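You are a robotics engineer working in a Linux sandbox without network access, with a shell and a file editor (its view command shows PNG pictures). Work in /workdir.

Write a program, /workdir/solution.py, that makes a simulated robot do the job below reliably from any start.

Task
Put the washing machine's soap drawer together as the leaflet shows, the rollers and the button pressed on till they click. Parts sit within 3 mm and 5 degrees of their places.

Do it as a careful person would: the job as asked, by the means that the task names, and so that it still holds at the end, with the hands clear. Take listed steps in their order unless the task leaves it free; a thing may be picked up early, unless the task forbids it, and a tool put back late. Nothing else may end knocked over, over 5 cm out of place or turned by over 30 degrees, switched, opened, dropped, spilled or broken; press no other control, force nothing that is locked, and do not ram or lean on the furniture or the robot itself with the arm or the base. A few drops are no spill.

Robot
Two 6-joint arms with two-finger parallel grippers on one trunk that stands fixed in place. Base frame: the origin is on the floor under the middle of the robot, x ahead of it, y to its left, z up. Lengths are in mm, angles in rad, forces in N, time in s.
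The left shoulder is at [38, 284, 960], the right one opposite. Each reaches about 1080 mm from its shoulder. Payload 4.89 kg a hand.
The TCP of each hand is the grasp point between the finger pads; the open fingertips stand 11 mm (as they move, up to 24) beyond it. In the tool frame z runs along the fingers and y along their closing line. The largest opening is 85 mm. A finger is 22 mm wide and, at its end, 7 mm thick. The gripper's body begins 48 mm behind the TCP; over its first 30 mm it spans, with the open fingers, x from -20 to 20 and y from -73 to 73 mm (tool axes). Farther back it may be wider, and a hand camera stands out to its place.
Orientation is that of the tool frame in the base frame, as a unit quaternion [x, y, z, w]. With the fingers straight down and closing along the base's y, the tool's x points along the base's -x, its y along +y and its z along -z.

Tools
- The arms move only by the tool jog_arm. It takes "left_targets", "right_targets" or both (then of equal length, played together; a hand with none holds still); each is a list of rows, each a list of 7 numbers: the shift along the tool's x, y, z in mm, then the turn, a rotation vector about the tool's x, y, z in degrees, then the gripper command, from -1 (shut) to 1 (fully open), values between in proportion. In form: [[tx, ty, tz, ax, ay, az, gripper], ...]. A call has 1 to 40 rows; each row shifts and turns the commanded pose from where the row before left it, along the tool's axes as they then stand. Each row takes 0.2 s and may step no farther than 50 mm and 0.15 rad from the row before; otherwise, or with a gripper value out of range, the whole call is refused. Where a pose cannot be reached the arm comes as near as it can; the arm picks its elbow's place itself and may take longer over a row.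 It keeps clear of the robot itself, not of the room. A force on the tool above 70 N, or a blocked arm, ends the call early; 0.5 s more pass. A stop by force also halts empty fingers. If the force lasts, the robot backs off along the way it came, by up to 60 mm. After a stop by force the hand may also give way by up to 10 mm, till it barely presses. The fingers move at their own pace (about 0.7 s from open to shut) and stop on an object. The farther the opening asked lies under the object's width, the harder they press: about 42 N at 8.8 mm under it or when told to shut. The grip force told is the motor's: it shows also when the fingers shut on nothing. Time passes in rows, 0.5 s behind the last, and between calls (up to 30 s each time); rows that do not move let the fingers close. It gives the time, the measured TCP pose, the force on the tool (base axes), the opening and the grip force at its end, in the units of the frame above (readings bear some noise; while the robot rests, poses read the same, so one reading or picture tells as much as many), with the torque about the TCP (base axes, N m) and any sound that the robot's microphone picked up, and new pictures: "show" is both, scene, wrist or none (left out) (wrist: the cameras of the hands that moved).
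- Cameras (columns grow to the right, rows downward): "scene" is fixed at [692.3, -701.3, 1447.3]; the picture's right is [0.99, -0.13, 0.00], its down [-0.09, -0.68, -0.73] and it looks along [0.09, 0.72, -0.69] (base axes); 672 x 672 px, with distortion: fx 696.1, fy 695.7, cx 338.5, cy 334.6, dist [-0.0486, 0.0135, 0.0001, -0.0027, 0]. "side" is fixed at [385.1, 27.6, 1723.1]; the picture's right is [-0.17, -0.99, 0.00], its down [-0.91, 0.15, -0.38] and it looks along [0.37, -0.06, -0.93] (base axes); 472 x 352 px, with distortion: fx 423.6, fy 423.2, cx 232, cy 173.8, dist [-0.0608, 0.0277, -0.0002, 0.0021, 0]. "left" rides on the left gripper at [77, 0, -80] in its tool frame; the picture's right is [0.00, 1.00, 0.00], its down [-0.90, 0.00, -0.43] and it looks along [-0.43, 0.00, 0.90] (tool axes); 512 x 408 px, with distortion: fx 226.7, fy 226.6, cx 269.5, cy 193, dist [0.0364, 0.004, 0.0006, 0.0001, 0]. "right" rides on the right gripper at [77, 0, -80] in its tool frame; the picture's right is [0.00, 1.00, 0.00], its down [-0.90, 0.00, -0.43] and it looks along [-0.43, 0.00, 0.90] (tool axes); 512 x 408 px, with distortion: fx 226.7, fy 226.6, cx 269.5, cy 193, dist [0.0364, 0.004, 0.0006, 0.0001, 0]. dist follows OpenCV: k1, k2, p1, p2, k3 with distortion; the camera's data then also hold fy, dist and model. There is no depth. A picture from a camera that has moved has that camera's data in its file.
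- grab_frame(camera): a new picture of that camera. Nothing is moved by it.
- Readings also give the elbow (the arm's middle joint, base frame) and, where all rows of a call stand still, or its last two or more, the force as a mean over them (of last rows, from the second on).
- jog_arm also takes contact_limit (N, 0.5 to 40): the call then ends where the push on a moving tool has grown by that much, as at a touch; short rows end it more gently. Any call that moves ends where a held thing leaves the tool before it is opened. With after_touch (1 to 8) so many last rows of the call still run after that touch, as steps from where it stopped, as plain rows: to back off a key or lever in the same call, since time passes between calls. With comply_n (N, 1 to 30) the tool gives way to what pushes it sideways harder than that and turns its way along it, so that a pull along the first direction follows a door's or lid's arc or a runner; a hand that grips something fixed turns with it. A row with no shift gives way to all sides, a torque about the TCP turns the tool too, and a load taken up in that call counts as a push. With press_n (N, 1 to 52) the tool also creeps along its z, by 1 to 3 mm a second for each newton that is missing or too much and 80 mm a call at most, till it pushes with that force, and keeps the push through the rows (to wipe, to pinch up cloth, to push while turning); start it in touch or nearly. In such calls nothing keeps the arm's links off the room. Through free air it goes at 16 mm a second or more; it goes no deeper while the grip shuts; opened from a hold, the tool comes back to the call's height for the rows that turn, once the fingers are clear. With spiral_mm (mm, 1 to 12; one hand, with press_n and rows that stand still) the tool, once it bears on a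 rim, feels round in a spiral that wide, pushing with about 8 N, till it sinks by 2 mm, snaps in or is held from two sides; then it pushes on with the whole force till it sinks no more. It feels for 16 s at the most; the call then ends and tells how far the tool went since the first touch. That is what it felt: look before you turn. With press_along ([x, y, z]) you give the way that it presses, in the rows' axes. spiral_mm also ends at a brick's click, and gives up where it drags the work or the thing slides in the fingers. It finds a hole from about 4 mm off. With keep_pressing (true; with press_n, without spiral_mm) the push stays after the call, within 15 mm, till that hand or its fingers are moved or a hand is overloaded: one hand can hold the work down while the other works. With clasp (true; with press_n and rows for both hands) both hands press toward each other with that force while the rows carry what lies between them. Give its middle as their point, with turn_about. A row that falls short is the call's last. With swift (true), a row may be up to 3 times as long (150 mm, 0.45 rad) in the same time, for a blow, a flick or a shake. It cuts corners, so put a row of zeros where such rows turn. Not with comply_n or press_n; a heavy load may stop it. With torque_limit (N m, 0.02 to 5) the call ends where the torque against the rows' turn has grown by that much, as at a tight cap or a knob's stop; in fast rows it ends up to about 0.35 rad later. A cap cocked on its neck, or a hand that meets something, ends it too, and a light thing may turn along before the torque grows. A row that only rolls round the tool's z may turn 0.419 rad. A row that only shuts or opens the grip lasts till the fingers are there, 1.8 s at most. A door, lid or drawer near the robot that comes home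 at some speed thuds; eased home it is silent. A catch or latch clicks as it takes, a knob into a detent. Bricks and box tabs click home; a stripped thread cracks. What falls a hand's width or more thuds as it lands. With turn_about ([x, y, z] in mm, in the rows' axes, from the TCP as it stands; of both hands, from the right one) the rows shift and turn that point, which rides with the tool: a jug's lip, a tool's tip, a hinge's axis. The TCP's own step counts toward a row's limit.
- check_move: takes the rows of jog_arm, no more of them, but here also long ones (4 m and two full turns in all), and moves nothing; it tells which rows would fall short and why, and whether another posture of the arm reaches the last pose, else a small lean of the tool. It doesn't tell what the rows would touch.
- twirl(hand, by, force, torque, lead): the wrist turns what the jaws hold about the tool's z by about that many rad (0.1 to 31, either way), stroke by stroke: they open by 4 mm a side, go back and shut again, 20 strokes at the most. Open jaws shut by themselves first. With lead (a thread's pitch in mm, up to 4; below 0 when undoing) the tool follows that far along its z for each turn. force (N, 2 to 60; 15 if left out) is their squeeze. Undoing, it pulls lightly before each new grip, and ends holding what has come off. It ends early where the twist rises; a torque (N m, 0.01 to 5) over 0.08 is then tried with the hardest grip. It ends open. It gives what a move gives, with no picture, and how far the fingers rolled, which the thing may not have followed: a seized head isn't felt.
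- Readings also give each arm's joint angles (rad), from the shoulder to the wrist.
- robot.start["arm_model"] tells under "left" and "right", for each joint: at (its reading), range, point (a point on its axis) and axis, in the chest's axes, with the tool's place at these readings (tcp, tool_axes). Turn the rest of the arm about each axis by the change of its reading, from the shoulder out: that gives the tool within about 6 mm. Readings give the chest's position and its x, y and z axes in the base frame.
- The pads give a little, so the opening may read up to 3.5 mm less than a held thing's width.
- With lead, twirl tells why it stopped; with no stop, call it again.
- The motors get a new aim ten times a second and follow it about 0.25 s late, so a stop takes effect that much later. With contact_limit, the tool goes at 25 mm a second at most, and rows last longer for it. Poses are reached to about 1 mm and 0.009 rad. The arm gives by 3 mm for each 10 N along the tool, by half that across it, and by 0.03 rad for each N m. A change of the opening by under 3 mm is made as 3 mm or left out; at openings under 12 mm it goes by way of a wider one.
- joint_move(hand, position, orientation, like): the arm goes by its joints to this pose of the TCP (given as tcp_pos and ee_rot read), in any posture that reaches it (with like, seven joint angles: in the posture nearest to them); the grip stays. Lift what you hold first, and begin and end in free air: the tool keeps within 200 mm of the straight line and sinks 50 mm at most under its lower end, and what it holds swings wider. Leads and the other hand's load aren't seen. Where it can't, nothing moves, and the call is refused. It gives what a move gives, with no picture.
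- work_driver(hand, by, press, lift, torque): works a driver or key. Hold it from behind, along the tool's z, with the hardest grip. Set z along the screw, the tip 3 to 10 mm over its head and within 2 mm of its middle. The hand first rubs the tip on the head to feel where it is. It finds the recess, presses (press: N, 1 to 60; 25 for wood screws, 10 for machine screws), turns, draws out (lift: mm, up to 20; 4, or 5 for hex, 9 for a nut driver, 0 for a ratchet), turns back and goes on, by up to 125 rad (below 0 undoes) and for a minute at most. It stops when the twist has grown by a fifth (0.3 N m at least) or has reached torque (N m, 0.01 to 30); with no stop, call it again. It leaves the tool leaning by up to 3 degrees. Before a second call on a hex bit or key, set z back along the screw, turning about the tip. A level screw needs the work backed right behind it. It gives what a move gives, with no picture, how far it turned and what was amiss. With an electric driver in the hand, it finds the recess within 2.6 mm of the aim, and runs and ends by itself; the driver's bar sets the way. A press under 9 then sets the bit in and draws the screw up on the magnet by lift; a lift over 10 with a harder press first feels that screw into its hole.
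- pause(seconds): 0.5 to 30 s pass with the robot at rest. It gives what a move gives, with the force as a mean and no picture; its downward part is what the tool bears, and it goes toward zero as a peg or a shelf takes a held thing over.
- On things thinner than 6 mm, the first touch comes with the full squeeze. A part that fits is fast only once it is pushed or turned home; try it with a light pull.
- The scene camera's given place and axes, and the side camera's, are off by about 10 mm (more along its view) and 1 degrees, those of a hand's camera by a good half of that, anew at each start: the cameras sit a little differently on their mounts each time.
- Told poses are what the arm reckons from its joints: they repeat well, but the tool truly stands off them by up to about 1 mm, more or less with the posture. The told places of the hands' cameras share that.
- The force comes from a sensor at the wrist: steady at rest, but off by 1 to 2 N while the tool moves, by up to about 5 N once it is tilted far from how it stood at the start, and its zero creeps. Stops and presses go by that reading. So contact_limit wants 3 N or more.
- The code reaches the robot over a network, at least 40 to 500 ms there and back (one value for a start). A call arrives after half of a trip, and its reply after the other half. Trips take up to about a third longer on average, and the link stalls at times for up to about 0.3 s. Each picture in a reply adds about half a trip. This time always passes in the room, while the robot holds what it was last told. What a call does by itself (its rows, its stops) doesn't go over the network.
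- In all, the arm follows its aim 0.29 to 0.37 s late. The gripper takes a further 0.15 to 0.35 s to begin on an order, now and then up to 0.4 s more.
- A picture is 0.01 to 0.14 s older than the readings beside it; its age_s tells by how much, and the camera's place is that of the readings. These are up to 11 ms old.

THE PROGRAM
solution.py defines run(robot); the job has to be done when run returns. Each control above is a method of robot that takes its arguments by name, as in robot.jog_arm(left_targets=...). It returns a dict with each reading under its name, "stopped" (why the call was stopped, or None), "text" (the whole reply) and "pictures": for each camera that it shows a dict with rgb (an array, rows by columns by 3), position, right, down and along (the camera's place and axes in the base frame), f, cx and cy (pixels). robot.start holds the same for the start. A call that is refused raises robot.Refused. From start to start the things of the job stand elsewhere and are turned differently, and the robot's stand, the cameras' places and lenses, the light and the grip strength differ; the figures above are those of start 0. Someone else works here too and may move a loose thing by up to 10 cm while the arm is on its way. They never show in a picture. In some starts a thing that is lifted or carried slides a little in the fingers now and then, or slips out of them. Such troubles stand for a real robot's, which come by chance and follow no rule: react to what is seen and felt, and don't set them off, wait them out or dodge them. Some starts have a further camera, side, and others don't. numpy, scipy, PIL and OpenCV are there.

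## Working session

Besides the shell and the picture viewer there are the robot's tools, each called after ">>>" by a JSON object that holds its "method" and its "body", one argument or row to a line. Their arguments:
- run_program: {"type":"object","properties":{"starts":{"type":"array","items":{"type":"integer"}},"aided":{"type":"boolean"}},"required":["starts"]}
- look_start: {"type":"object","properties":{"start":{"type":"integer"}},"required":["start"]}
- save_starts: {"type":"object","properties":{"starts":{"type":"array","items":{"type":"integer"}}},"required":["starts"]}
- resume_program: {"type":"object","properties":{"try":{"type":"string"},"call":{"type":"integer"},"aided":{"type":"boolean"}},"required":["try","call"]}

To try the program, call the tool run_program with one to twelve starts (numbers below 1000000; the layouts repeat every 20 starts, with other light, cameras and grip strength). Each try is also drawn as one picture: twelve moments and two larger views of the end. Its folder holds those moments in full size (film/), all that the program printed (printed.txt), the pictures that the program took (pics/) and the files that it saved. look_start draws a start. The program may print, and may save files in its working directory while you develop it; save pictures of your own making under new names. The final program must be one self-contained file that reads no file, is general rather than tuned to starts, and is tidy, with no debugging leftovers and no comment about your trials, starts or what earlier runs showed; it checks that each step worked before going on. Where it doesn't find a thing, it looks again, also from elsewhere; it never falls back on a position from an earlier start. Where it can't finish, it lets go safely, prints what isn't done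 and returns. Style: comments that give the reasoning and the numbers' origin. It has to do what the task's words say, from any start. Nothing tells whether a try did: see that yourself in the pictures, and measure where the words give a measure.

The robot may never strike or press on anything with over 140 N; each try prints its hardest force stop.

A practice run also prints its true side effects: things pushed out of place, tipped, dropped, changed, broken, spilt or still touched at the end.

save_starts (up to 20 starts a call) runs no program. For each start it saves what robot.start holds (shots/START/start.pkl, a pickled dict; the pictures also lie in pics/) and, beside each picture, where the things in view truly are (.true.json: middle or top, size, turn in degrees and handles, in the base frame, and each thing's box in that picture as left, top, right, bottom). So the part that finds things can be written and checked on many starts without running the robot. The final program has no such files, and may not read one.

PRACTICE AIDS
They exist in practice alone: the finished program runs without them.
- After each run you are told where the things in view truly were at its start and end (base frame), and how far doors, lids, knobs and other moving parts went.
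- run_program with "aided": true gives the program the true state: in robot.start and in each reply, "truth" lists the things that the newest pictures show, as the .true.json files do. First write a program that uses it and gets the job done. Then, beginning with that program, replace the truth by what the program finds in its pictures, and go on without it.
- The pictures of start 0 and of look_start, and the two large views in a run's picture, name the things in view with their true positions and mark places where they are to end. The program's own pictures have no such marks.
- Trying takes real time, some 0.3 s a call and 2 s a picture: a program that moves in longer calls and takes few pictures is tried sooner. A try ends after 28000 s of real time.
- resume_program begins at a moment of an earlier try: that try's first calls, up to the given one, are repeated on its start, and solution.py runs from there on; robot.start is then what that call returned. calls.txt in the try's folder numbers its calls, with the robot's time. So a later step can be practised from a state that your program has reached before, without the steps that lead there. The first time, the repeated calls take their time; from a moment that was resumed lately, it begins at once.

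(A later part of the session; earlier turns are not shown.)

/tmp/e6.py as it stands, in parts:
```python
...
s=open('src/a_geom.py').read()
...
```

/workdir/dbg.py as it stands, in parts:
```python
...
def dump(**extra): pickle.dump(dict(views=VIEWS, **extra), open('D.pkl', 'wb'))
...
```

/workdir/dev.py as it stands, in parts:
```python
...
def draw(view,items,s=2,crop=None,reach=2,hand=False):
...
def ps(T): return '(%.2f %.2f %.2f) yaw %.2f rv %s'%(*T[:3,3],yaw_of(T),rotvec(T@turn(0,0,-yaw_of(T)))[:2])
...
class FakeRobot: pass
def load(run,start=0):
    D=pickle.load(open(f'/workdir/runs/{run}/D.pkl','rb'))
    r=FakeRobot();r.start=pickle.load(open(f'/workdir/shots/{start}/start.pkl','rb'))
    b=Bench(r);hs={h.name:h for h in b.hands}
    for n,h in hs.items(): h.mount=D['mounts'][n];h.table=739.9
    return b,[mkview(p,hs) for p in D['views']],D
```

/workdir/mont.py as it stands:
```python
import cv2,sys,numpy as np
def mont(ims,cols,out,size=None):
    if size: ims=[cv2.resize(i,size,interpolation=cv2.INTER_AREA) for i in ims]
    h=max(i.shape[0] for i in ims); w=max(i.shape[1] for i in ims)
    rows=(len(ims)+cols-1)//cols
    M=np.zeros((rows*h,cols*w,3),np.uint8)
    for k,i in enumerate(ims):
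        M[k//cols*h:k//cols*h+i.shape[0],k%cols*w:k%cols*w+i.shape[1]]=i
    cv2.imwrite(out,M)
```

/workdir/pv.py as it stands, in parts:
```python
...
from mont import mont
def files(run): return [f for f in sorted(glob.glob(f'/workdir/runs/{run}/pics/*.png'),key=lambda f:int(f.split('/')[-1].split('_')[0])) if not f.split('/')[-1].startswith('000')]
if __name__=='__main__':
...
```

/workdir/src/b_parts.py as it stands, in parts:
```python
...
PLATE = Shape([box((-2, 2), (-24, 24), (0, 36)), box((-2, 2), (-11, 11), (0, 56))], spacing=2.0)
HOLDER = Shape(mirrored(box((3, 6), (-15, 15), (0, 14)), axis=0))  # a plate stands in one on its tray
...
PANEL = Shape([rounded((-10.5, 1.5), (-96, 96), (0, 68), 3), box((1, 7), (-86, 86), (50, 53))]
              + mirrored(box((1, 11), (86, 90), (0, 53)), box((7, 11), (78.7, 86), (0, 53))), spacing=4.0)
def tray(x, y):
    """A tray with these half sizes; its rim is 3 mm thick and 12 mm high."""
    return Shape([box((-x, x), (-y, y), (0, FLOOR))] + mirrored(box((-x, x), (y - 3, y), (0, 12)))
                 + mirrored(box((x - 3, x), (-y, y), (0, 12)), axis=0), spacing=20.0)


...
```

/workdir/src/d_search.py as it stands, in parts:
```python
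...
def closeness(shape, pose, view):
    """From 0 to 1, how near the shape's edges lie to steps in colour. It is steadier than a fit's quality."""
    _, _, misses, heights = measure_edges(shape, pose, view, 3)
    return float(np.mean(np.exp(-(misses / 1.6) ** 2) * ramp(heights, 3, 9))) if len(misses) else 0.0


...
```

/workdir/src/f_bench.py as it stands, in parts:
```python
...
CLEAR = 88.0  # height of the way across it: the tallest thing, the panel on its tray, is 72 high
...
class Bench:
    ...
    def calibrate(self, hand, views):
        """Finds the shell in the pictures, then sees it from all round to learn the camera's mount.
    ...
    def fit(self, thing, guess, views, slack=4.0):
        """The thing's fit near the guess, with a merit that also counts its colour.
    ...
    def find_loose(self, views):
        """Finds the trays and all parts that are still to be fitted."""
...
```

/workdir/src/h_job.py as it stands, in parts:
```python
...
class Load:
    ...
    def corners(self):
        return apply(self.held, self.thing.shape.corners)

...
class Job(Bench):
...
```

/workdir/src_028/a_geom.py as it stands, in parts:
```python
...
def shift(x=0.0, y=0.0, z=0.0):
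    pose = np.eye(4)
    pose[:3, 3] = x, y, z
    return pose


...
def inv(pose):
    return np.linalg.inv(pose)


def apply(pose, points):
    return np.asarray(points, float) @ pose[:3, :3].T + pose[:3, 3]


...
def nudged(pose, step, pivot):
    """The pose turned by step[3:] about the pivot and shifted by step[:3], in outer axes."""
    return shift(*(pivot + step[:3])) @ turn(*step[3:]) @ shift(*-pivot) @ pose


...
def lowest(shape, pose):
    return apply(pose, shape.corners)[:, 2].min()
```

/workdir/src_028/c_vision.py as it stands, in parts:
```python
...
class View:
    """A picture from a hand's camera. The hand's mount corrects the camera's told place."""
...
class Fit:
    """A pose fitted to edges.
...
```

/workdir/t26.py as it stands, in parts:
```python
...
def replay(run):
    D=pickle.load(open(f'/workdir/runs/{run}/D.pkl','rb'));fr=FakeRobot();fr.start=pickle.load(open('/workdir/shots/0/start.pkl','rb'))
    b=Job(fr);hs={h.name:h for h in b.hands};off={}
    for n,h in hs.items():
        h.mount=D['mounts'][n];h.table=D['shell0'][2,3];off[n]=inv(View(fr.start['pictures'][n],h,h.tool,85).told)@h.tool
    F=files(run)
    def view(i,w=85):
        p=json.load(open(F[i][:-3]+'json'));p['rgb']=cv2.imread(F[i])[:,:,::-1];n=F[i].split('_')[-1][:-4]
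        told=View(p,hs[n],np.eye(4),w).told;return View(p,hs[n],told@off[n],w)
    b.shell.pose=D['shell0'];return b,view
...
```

View /workdir/v/a.png

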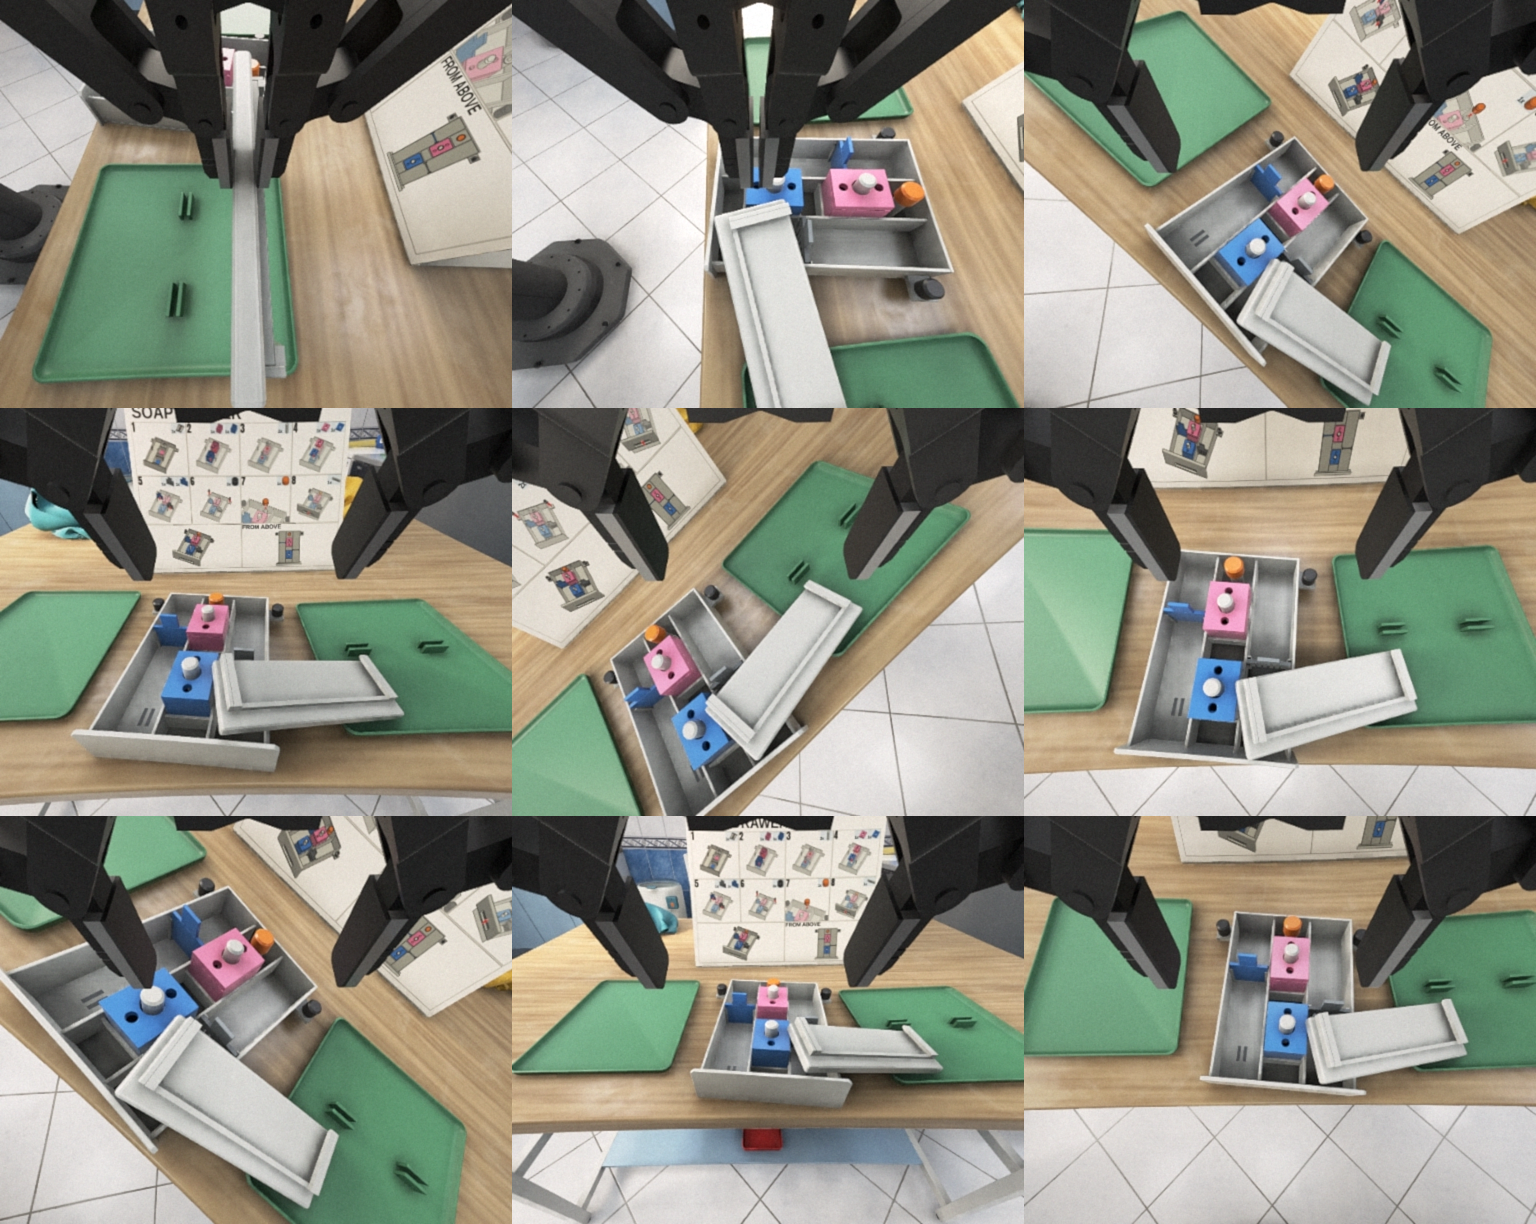

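View /workdir/v/b.png

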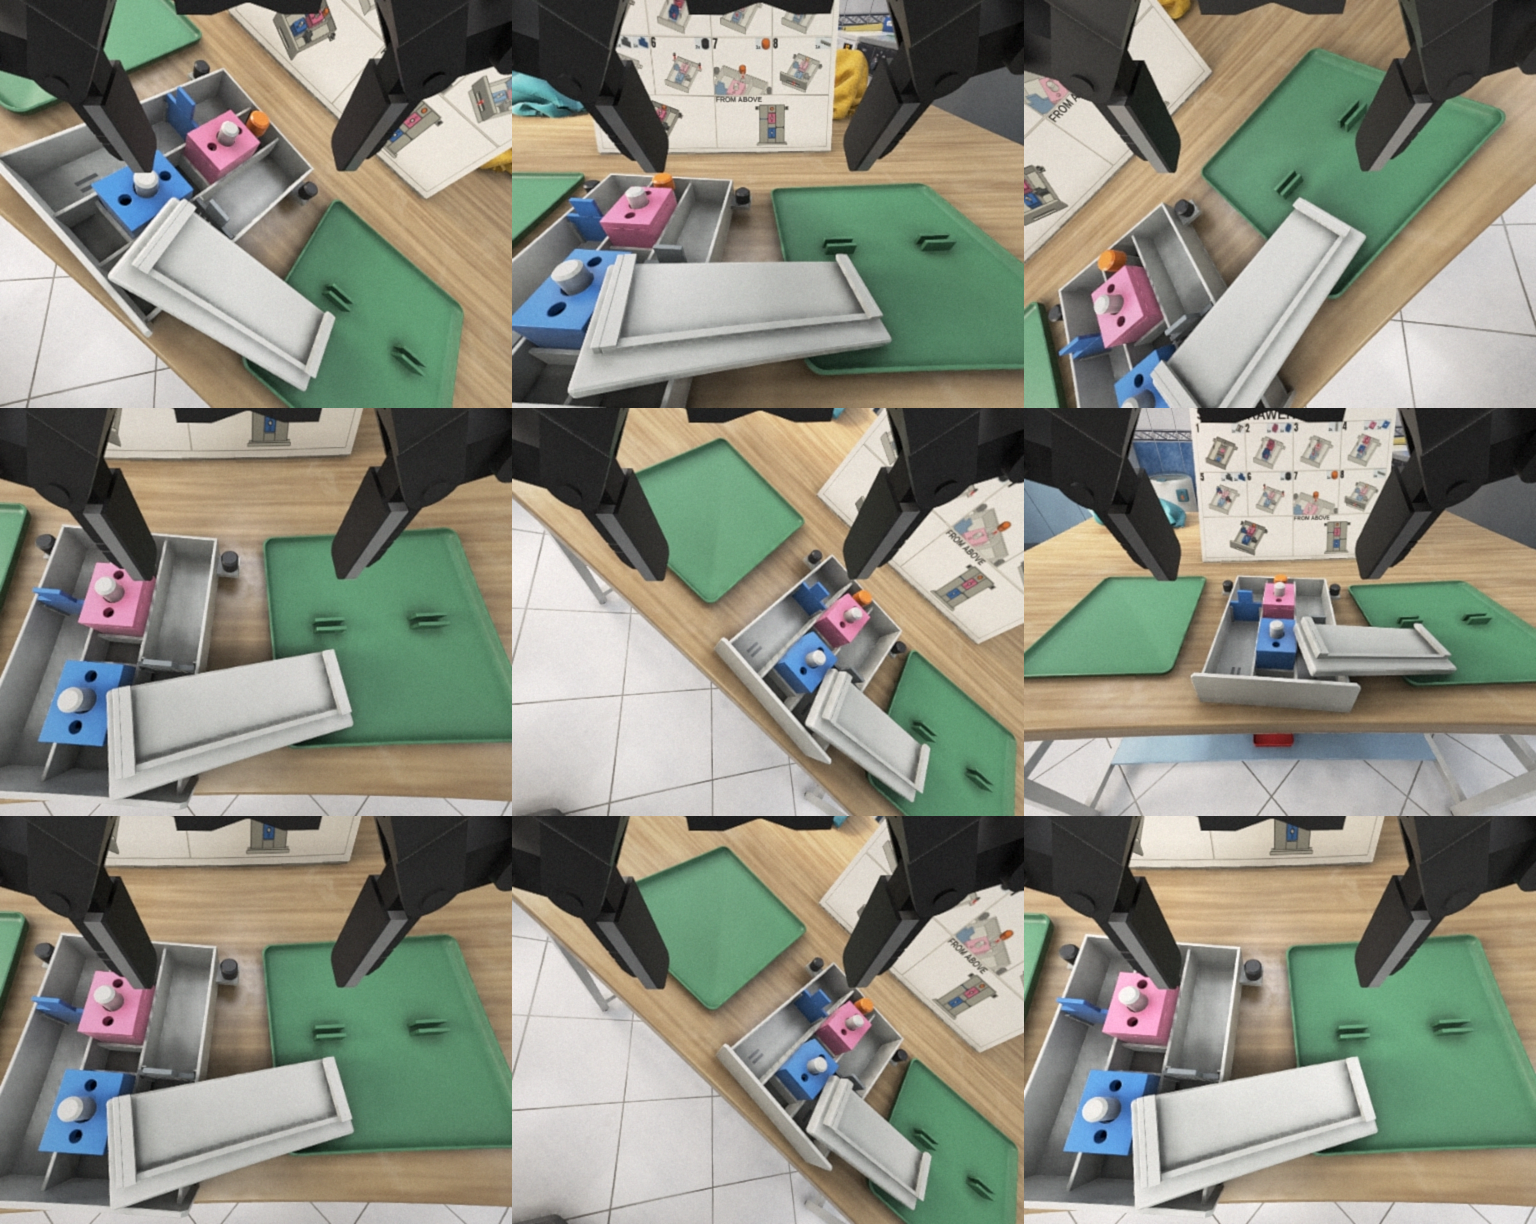

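```bash
cd /workdir && ls runs/029_start6013/pics | grep png | sort -n | tail -50 | tr '\n' ' '; tail -75 runs/029_start6013/calls.txt | tr '\n' ';'; echo; grep -l "left the tool" runs/*/printed.txt; grep -h "===== panel" runs/0[12]*/log.txt | cut -c1-120 | sort -k5 -n | awk '{print $4,$5,$6,$7,$8,$9,$10,$11,$12,$13,$14}' | tail -60
```

```text
259_left.png 264_left.png 265_left.png 266_left.png 277_left.png 278_left.png 280_right.png 281_right.png 286_right.png 287_right.png 289_right.png 299_right.png 300_right.png 301_right.png 302_right.png 308_right.png 309_right.png 310_right.png 320_right.png 321_right.png 322_right.png 334_right.png 335_right.png 336_right.png 337_right.png 346_right.png 347_right.png 348_right.png 349_right.png 350_right.png 352_right.png 353_right.png 354_right.png 364_right.png 365_right.png 366_right.png 367_right.png 368_right.png 370_right.png 371_right.png 372_right.png 378_right.png 379_right.png 380_right.png 390_right.png 391_right.png 392_right.png 393_right.png 394_right.png 395_right.png 276 544.9 s jog_arm;277 546.0 s jog_arm;278 547.5 s jog_arm;279 548.9 s jog_arm;280 550.8 s jog_arm;281 552.2 s jog_arm;282 554.6 s jog_arm;283 556.2 s jog_arm;284 558.9 s jog_arm;285 560.1 s jog_arm;286 561.2 s jog_arm;287 562.3 s jog_arm;288 563.5 s jog_arm;289 564.6 s jog_arm;290 565.7 s jog_arm;291 567.0 s jog_arm;292 568.4 s jog_arm;293 569.7 s jog_arm;294 571.1 s jog_arm;295 574.5 s jog_arm;296 575.9 s jog_arm;297 577.6 s jog_arm;298 579.1 s jog_arm;299 580.6 s jog_arm;300 581.9 s jog_arm;301 582.8 s jog_arm;302 584.4 s jog_arm;303 585.7 s jog_arm;304 589.0 s jog_arm;305 592.0 s jog_arm;306 594.9 s jog_arm;307 597.5 s jog_arm;308 622.2 s jog_arm;309 625.2 s jog_arm;310 628.1 s jog_arm;311 630.7 s jog_arm;312 646.4 s jog_arm;313 648.7 s jog_arm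;314 650.2 s jog_arm;315 651.7 s jog_arm;316 653.1 s jog_arm;317 654.0 s jog_arm;318 655.5 s jog_arm;319 656.9 s jog_arm;320 660.2 s jog_arm;321 663.2 s jog_arm;322 666.1 s jog_arm;323 668.7 s jog_arm;324 693.1 s jog_arm;325 696.1 s jog_arm;326 699.0 s jog_arm;327 701.6 s jog_arm;328 717.8 s jog_arm;329 720.1 s jog_arm;330 721.7 s jog_arm;331 723.4 s jog_arm;332 724.5 s jog_arm;333 725.9 s jog_arm;334 728.5 s jog_arm;335 730.9 s jog_arm;336 732.5 s jog_arm;337 737.3 s jog_arm;338 738.4 s jog_arm;339 739.5 s jog_arm;340 740.6 s jog_arm;341 741.8 s jog_arm;342 743.3 s jog_arm;343 744.6 s jog_arm;344 746.4 s jog_arm;345 748.0 s jog_arm;346 751.5 s jog_arm;347 754.5 s jog_arm;348 757.5 s jog_arm;349 760.1 s jog_arm;350 764.2 s jog_arm;
runs/014_start109/printed.txt
runs/016_start101/printed.txt
runs/016_start105/printed.txt
runs/016_start123/printed.txt
runs/020_start3115/printed.txt
runs/022_start205/printed.txt
runs/029_start6013/printed.txt
runs/029_start6114/printed.txt
runs/029_start6417/printed.txt
runs/029_start6518/printed.txt
right 1.58 <-4.5 -0.0 78.5 yaw 90.0 lean [ 0. -0.]>
right 1.58 <-4.5 -0.0 78.5 yaw 90.0 lean [ 0. -0.]>
right 1.60 <-4.5 -0.0 78.5 yaw 90.0 lean [ 0. -0.]>
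right 1.61 <-4.5 -0.0 78.5 yaw 90.0 lean [ 0. -0.]>
right 1.61 <-4.5 -0.0 78.5 yaw 90.0 lean [ 0. -0.]>
right 1.61 <-4.5 -0.0 78.5 yaw 90.0 lean [ 0. -0.]>
right 1.61 <-4.5 -0.0 78.5 yaw 90.0 lean [ 0. -0.]>
right 1.67 <-4.5 -0.0 78.5 yaw 90.0 lean [ 0. -0.]>
right 1.70 <-4.5 -0.0 78.5 yaw 90.0 lean [ 0. -0.]>
right 1.70 <-4.5 -0.0 78.5 yaw 90.0 lean [ 0. -0.]>
right 1.70 <-4.5 -0.0 78.5 yaw 90.0 lean [ 0. -0.]>
right 1.71 <-4.5 -0.0 78.5 yaw 90.0 lean [ 0. -0.]>
right 1.71 <-4.5 -0.0 78.5 yaw 90.0 lean [ 0. -0.]>
right 1.72 <-4.5 -0.0 78.5 yaw 90.0 lean [ 0. -0.]>
right 1.72 <-4.5 -0.0 78.5 yaw 90.0 lean [ 0. -0.]>
right 1.72 <-4.5 -0.0 78.5 yaw 90.0 lean [ 0. -0.]>
right 1.72 <-4.5 -0.0 78.5 yaw 90.0 lean [ 0. -0.]>
right 1.72 <-4.5 -0.0 78.5 yaw 90.0 lean [ 0. -0.]>
right 1.72 <-4.5 -0.0 78.5 yaw 90.0 lean [ 0. -0.]>
right 1.73 <-4.5 -0.0 78.5 yaw 90.0 lean [ 0. -0.]>
right 1.73 <-4.5 -0.0 78.5 yaw 90.0 lean [ 0. -0.]>
right 1.73 <-4.5 -0.0 78.5 yaw 90.0 lean [ 0. -0.]>
right 1.73 <-4.5 -0.0 78.5 yaw 90.0 lean [ 0. -0.]>
right 1.74 <-4.5 -0.0 78.5 yaw 90.0 lean [ 0. -0.]>
right 1.74 <-4.5 -0.0 78.5 yaw 90.0 lean [ 0. -0.]>
right 1.74 <-4.5 -0.0 78.5 yaw 90.0 lean [ 0. -0.]>
right 1.74 <-4.5 -0.0 78.5 yaw 90.0 lean [ 0. -0.]>
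right 1.75 <-4.5 -0.0 78.5 yaw 90.0 lean [ 0. -0.]>
right 1.77 <-4.5 -0.0 78.5 yaw 90.0 lean [ 0. -0.]>
right 1.77 <-4.5 -0.0 78.5 yaw 90.0 lean [ 0. -0.]>
right 1.78 <-4.5 -0.0 78.5 yaw 90.0 lean [ 0. -0.]>
right 1.80 <-4.5 -0.0 78.5 yaw 90.0 lean [ 0. -0.]>
right 1.80 <-4.5 -0.0 78.5 yaw 90.0 lean [ 0. -0.]>
right 1.81 <-4.5 -0.0 78.5 yaw 90.0 lean [ 0. -0.]>
right 1.81 <-4.5 -0.0 78.5 yaw 90.0 lean [ 0. -0.]>
right 1.82 <-4.5 -0.0 78.5 yaw 90.0 lean [ 0. -0.]>
right 1.82 <-4.5 -0.0 78.5 yaw 90.0 lean [ 0. -0.]>
right 1.82 <-4.5 -0.0 78.5 yaw 90.0 lean [ 0. -0.]>
right 1.87 <-4.5 -0.0 78.5 yaw 90.0 lean [ 0. -0.]>
right 1.87 <-4.5 -0.0 78.5 yaw 90.0 lean [ 0. -0.]>
right 2.03 <-4.5 -0.0 78.5 yaw 90.0 lean [ 0. -0.]>
right 2.12 <-4.5 -0.0 78.5 yaw 90.0 lean [ 0. -0.]>
right 2.73 <-4.5 -0.0 78.5 yaw 90.0 lean [ 0. -0.]>
right 2.75 <-4.5 -0.0 78.5 yaw 90.0 lean [ 0. -0.]>
right 2.75 <-4.5 -0.0 78.5 yaw 90.0 lean [ 0. -0.]>
right 2.78 <-4.5 -0.0 78.5 yaw 90.0 lean [ 0. -0.]>
right 4.31 <-4.5 5.3 80.6 yaw -90.0 lean [-16. -0.]> 
right 4.37 <-4.5 5.3 80.6 yaw -90.0 lean [-16. -0.]> 
right 4.38 <-4.5 5.3 80.6 yaw -90.0 lean [-16. -0.]> None
right 4.44 <-4.5 5.3 80.6 yaw -90.0 lean [-16. -0.]> None
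right 4.47 <-4.5 5.3 80.6 yaw 90.0 lean [-16. 0.]> None
right 4.49 <-4.5 5.3 80.6 yaw 90.0 lean [-16. 0.]> None
right 4.50 <-4.5 5.3 80.6 yaw 90.0 lean [-16. 0.]> 
right 4.50 <-4.5 5.3 80.6 yaw 90.0 lean [-16. 0.]> 
right 4.50 <-4.5 5.3 80.6 yaw 90.0 lean [-16. 0.]> 
right 4.50 <-4.5 5.3 80.6 yaw 90.0 lean [-16. 0.]> 
right 4.50 <-4.5 5.3 80.6 yaw 90.0 lean [-16. 0.]> 
right 4.51 <-4.5 5.3 80.6 yaw 90.0 lean [-16. 0.]> 
right 4.51 <-4.5 5.3 80.6 yaw 90.0 lean [-16. 0.]> 
right 4.57 <-4.5 5.3 80.6 yaw 90.0 lean [-16. 0.]> None
```

```bash
cd /workdir && python3 - <<'E'
import cv2,numpy as np,json
from mont import mont
ns=(334,335,336,337,346,353,354,364,371,372,378,379)
ims=[np.ascontiguousarray(cv2.imread(f'runs/029_start6013/pics/{n}_right.png')[::-1,::-1]) for n in ns]
for n in ns: j=json.load(open(f'runs/029_start6013/pics/{n}_right.json'));print(n,j['position'],j['along'])
mont(ims,4,'v/a.png')
for n in (362,363,364,365,371,372):
    j=json.load(open(f'runs/029_start6518/pics/{n}_right.json'));print(n,j['position'],j['along'],j['right'])
E
grep -h "left the tool" runs/*/printed.txt runs/*/log.txt | cut -c1-220
```

```text
334 [747.9, -67.1, 948.1] [0.4271, 0.0961, -0.8991]
335 [798.6, -64.0, 948.3] [0.4262, 0.0959, -0.8996]
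336 [847.3, -315.5, 943.4] [-0.0156, 0.4349, -0.9003]
337 [848.6, -355.0, 921.7] [-0.0163, 0.4262, -0.9045]
346 [789.5, -211.8, 1021.4] [0.4562, -0.0053, -0.8899]
353 [806.5, -329.1, 971.7] [0.4531, 0.0074, -0.8914]
354 [836.7, -283.1, 978.8] [0.3046, -0.0025, -0.9525]
364 [789.6, -214.2, 1021.3] [0.4605, -0.0054, -0.8876]
371 [805.1, -327.7, 971.5] [0.4568, 0.0149, -0.8895]
372 [835.7, -280.8, 978.6] [0.3005, 0.0001, -0.9537]
378 [849.5, -355.0, 986.0] [-0.021, 0.425, -0.9049]
379 [640.7, -114.1, 986.1] [0.0149, 0.4287, -0.9034]
362 [770.1, -88.1, 936.4] [0.5064, 0.2306, -0.8309] [-0.4141, 0.9102, 0.0002]
363 [823.1, -63.9, 936.1] [0.5049, 0.2303, -0.8319] [-0.4149, 0.9099, 0.0]
364 [889.5, -310.9, 943.2] [-0.0211, 0.4325, -0.9013] [-0.999, -0.0452, 0.0018]
365 [890.2, -349.8, 919.8] [-0.0133, 0.4307, -0.9024] [-0.999, -0.0444, -0.0065]
371 [890.0, -351.2, 984.8] [-0.0181, 0.4327, -0.9013] [-0.999, -0.0447, -0.0013]
372 [721.8, -147.8, 993.7] [0.0308, 0.4218, -0.9062] [-0.9983, 0.0577, -0.0071]
blue insert: the left hand did not get there: stopped in row 4 (left hand): the held thing left the tool; the commanded pose is now the measured one
pink insert: the right hand did not get there: stopped in row 3 (right hand): the held thing left the tool; the commanded pose is now the measured one
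pink insert: the right hand did not get there: stopped in row 3 (right hand): the held thing left the tool; the commanded pose is now the measured one
blue insert: the right hand did not get there: stopped in row 1 (right hand): the held thing left the tool; the commanded pose is now the measured one
pink insert: the left hand did not get there: stopped in row 8 (left hand): the held thing left the tool; the commanded pose is now the measured one
comb: the left hand did not get there: stopped in row 3 (left hand): the held thing left the tool; the commanded pose is now the measured one
right roller: the right hand did not get there: stopped in row 13 (right hand): the held thing left the tool; the commanded pose is now the measured one
right roller: the left hand did not get there: stopped in row 2 (left hand): the held thing left the tool; the commanded pose is now the measured one
panel: the right hand did not get there: stopped in row 2 (right hand): the held thing left the tool; the commanded pose is now the measured one
panel: the right hand did not get there: stopped in row 2 (right hand): the held thing left the tool; the commanded pose is now the measured one
pink cover: the left hand did not get there: stopped in row 5 (left hand): the held thing left the tool; the commanded pose is now the measured one
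pink cover: the left hand did not get there: stopped in row 8 (left hand): the held thing left the tool; the commanded pose is now the measured one
panel: the right hand did not get there: stopped in row 8 (right hand): the held thing left the tool; the commanded pose is now the measured one
[45] TROUBLE blue insert the left hand did not get there: stopped in row 4 (left hand): the held thing left the tool; the commanded pose is now the measured one
[33] stopped stopped in row 3 (right hand): the held thing left the tool; the commanded pose is now the measured one <695.3 -15.2 840.2 yaw 1.4 lean [ 0.5 -0.6]> 46.50 ()
[33] TROUBLE pink insert the right hand did not get there: stopped in row 3 (right hand): the held thing left the tool; the commanded pose is now the measured one
[33] stopped stopped in row 3 (right hand): the held thing left the tool; the commanded pose is now the measured one <804.4 -90.7 805.9 yaw -6.8 lean [-0.3 -0.4]> 33.10 ()
[33] TROUBLE pink insert the right hand did not get there: stopped in row 3 (right hand): the held thing left the tool; the commanded pose is now the measured one
[40] stopped stopped in row 1 (right hand): the held thing left the tool; the commanded pose is now the measured one <746.5 26.1 800.8 yaw 2.1 lean [-0.1 -0.8]> 36.70 ()
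[40] TROUBLE blue insert the right hand did not get there: stopped in row 1 (right hand): the held thing left the tool; the commanded pose is now the measured one
[33] stopped stopped in row 8 (left hand): the held thing left the tool; the commanded pose is now the measured one <801.3 118.1 881.1 yaw 0.2 lean [0.5 0.1]> 34.40 ()
[33] TROUBLE pink insert the left hand did not get there: stopped in row 8 (left hand): the held thing left the tool; the commanded pose is now the measured one
[106] stopped stopped in row 3 (left hand): the held thing left the tool; the commanded pose is now the measured one <784.1 170.8 855.6 yaw -87.5 lean [-30.   -0.7]> 11.60 ()
[106] TROUBLE comb the left hand did not get there: stopped in row 3 (left hand): the held thing left the tool; the commanded pose is now the measured one
[179] stopped stopped in row 13 (right hand): the held thing left the tool; the commanded pose is now the measured one <683.7 -87.7 867.1 yaw -24.3 lean [2.7 5.5]> 4.80 (heard: thud)
[179] TROUBLE right roller the right hand did not get there: stopped in row 13 (right hand): the held thing left the tool; the commanded pose is now the measured one
[189] stopped stopped in row 2 (left hand): the held thing left the tool; the commanded pose is now the measured one <694.4 -128.2 784.4 yaw -66.3 lean [1.1 0.1]> 8.00 ()
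[189] TROUBLE right roller the left hand did not get there: stopped in row 2 (left hand): the held thing left the tool; the commanded pose is now the measured one
```

View /workdir/v/a.png

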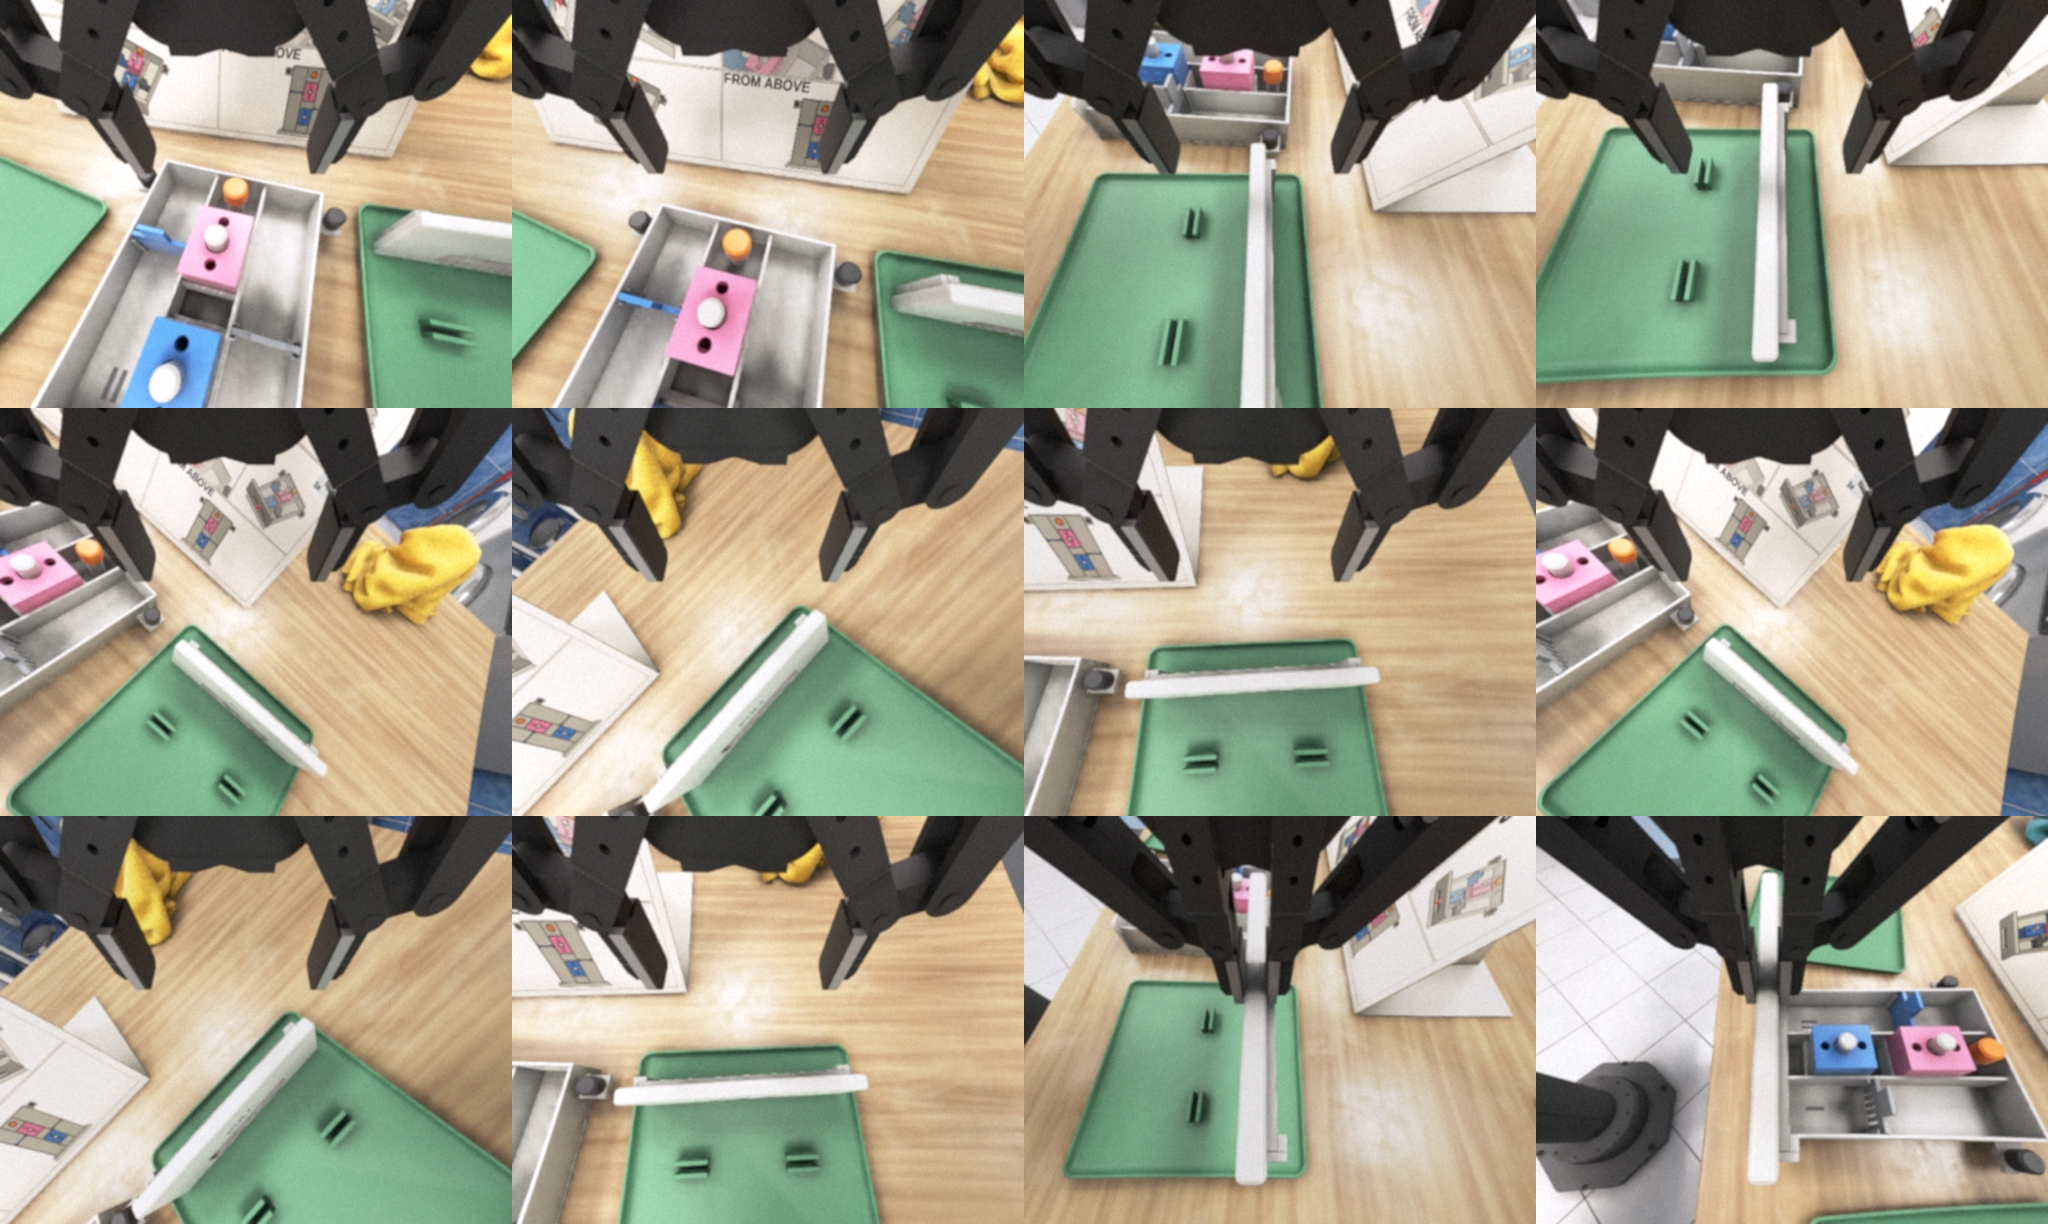

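```bash
cd /workdir && cat > rp.py <<'E'
from dev import *
import json,re,dev,os
def replay(run):
    """bench with mounts solved from the run's own calibration pictures; view(n) by picture number"""
    fr=FakeRobot();fr.start=pickle.load(open('/workdir/shots/0/start.pkl','rb'))
    b=Job(fr);hs={h.name:h for h in b.hands};off={}
    for n,h in hs.items(): off[n]=inv(View(fr.start['pictures'][n],h,h.tool,85).told)@h.tool
    F={int(f.split('/')[-1].split('_')[0]):f for f in glob.glob(f'/workdir/runs/{run}/pics/*.png') if not f.split('/')[-1].startswith('000')}
    def view(i,w=85):
        p=json.load(open(F[i][:-3]+'json'));p['rgb']=cv2.imread(F[i])[:,:,::-1];n=F[i].split('_')[-1][:-4]
        told=View(p,hs[n],np.eye(4),w).told;return View(p,hs[n],told@off[n],w)
    order=sorted(F);c=f'/tmp/rp_{run}.pkl'
    if not os.path.exists(c):
        for h,k in zip(b.hands,(0,13)):
            it=iter(order[k+5:k+13]);h.look=lambda *a,**k:view(next(it))
            assert b.calibrate(h,[view(i) for i in order[k:k+5]])
        b.find_loose([view(i) for i in order[:5]+order[13:18]])
        pickle.dump(dict(m=[(h.mount,h.table) for h in b.hands],shell=b.shell.pose,parts=[p.pose for p in b.parts],trays=[(s.corners.max(0)[:2],p) for s,p in b.trays]),open(c,'wb'))
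    D=pickle.load(open(c,'rb'))
    for h,(m,t) in zip(b.hands,D['m']): h.mount,h.table=m,t
    b.shell.pose=D['shell'];b.trays=[(tray(*c),p) for c,p in D['trays']]
    for p,q in zip(b.parts,D['parts']): p.pose=q
    b.holders=[(HOLDER,p.pose) for p in b.parts if p.shape is PLATE]
    return b,view
E
cat > t27.py <<'E'
from rp import *
ims=[]
for run,a,c in (('029_start6518',365,371),('029_start6013',372,378)):
    b,view=replay(run);p=b.parts[-1];print(ps(p.pose))
    v=view(a);f=b.fit(p,p.pose,[v]);print('before',f.quality,ps(f.pose));ims.append(draw(v,[(PANEL,f.pose)]))
    v=view(c,11);print('tool',v.tool[:3,3])
    g=shift(z=CLEAR-4)@f.pose
    fits=[Fit(PANEL,nudged(g,np.r_[0,0,dz,g[:3,0]*pt],apply(g,[0,0,58])),[v],(1,3,3,4,1,1)) for pt in range(-24,25,4) for dz in (0,-4,-8)]
    fits.sort(key=lambda f:-closeness(PANEL,f.pose,v))
    for f in fits[:3]: print('  held %.2f'%closeness(PANEL,f.pose,v),f.quality,ps(f.pose), 'low',lowest(PANEL,f.pose))
    ims.append(draw(v,[(PANEL,fits[0].pose)]))
mont(ims,2,'v/a.png')
E
python3 t27.py
```

```text
(891.22 -273.64 744.23) yaw 2.55 rv [ 0.01 -0.01]
before 0.9310344827586207 (891.15 -273.49 743.85) yaw 2.52 rv [ 0.01 -0.  ]
tool [ 886.77 -273.5   905.87]
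  held 0.93 0.9468085106382979 (890.68 -273.18 820.30) yaw 2.58 rv [0.67 0.3 ] low 819.1672187654731
  held 0.93 0.9574468085106383 (890.74 -273.30 820.34) yaw 2.58 rv [0.69 0.25] low 819.1920369600074
  held 0.93 0.9468085106382979 (890.72 -273.24 820.45) yaw 2.57 rv [0.56 0.26] low 819.5047599767267
(850.35 -277.90 744.53) yaw 2.49 rv [0. 0.]
before 0.9765258215962441 (849.36 -277.91 744.00) yaw 3.31 rv [ 0. -0.]
tool [ 845.43 -278.    906.42]
  held 0.94 0.9166666666666666 (849.43 -276.75 827.81) yaw 3.29 rv [1.11 0.34] low 825.9771753316293
  held 0.94 0.9397590361445783 (849.42 -275.68 828.91) yaw 3.20 rv [2.18 0.44] low 825.3262704990406
  held 0.94 0.9411764705882353 (849.43 -277.78 826.46) yaw 3.39 rv [0.16 0.23] low 826.1452705989292
```

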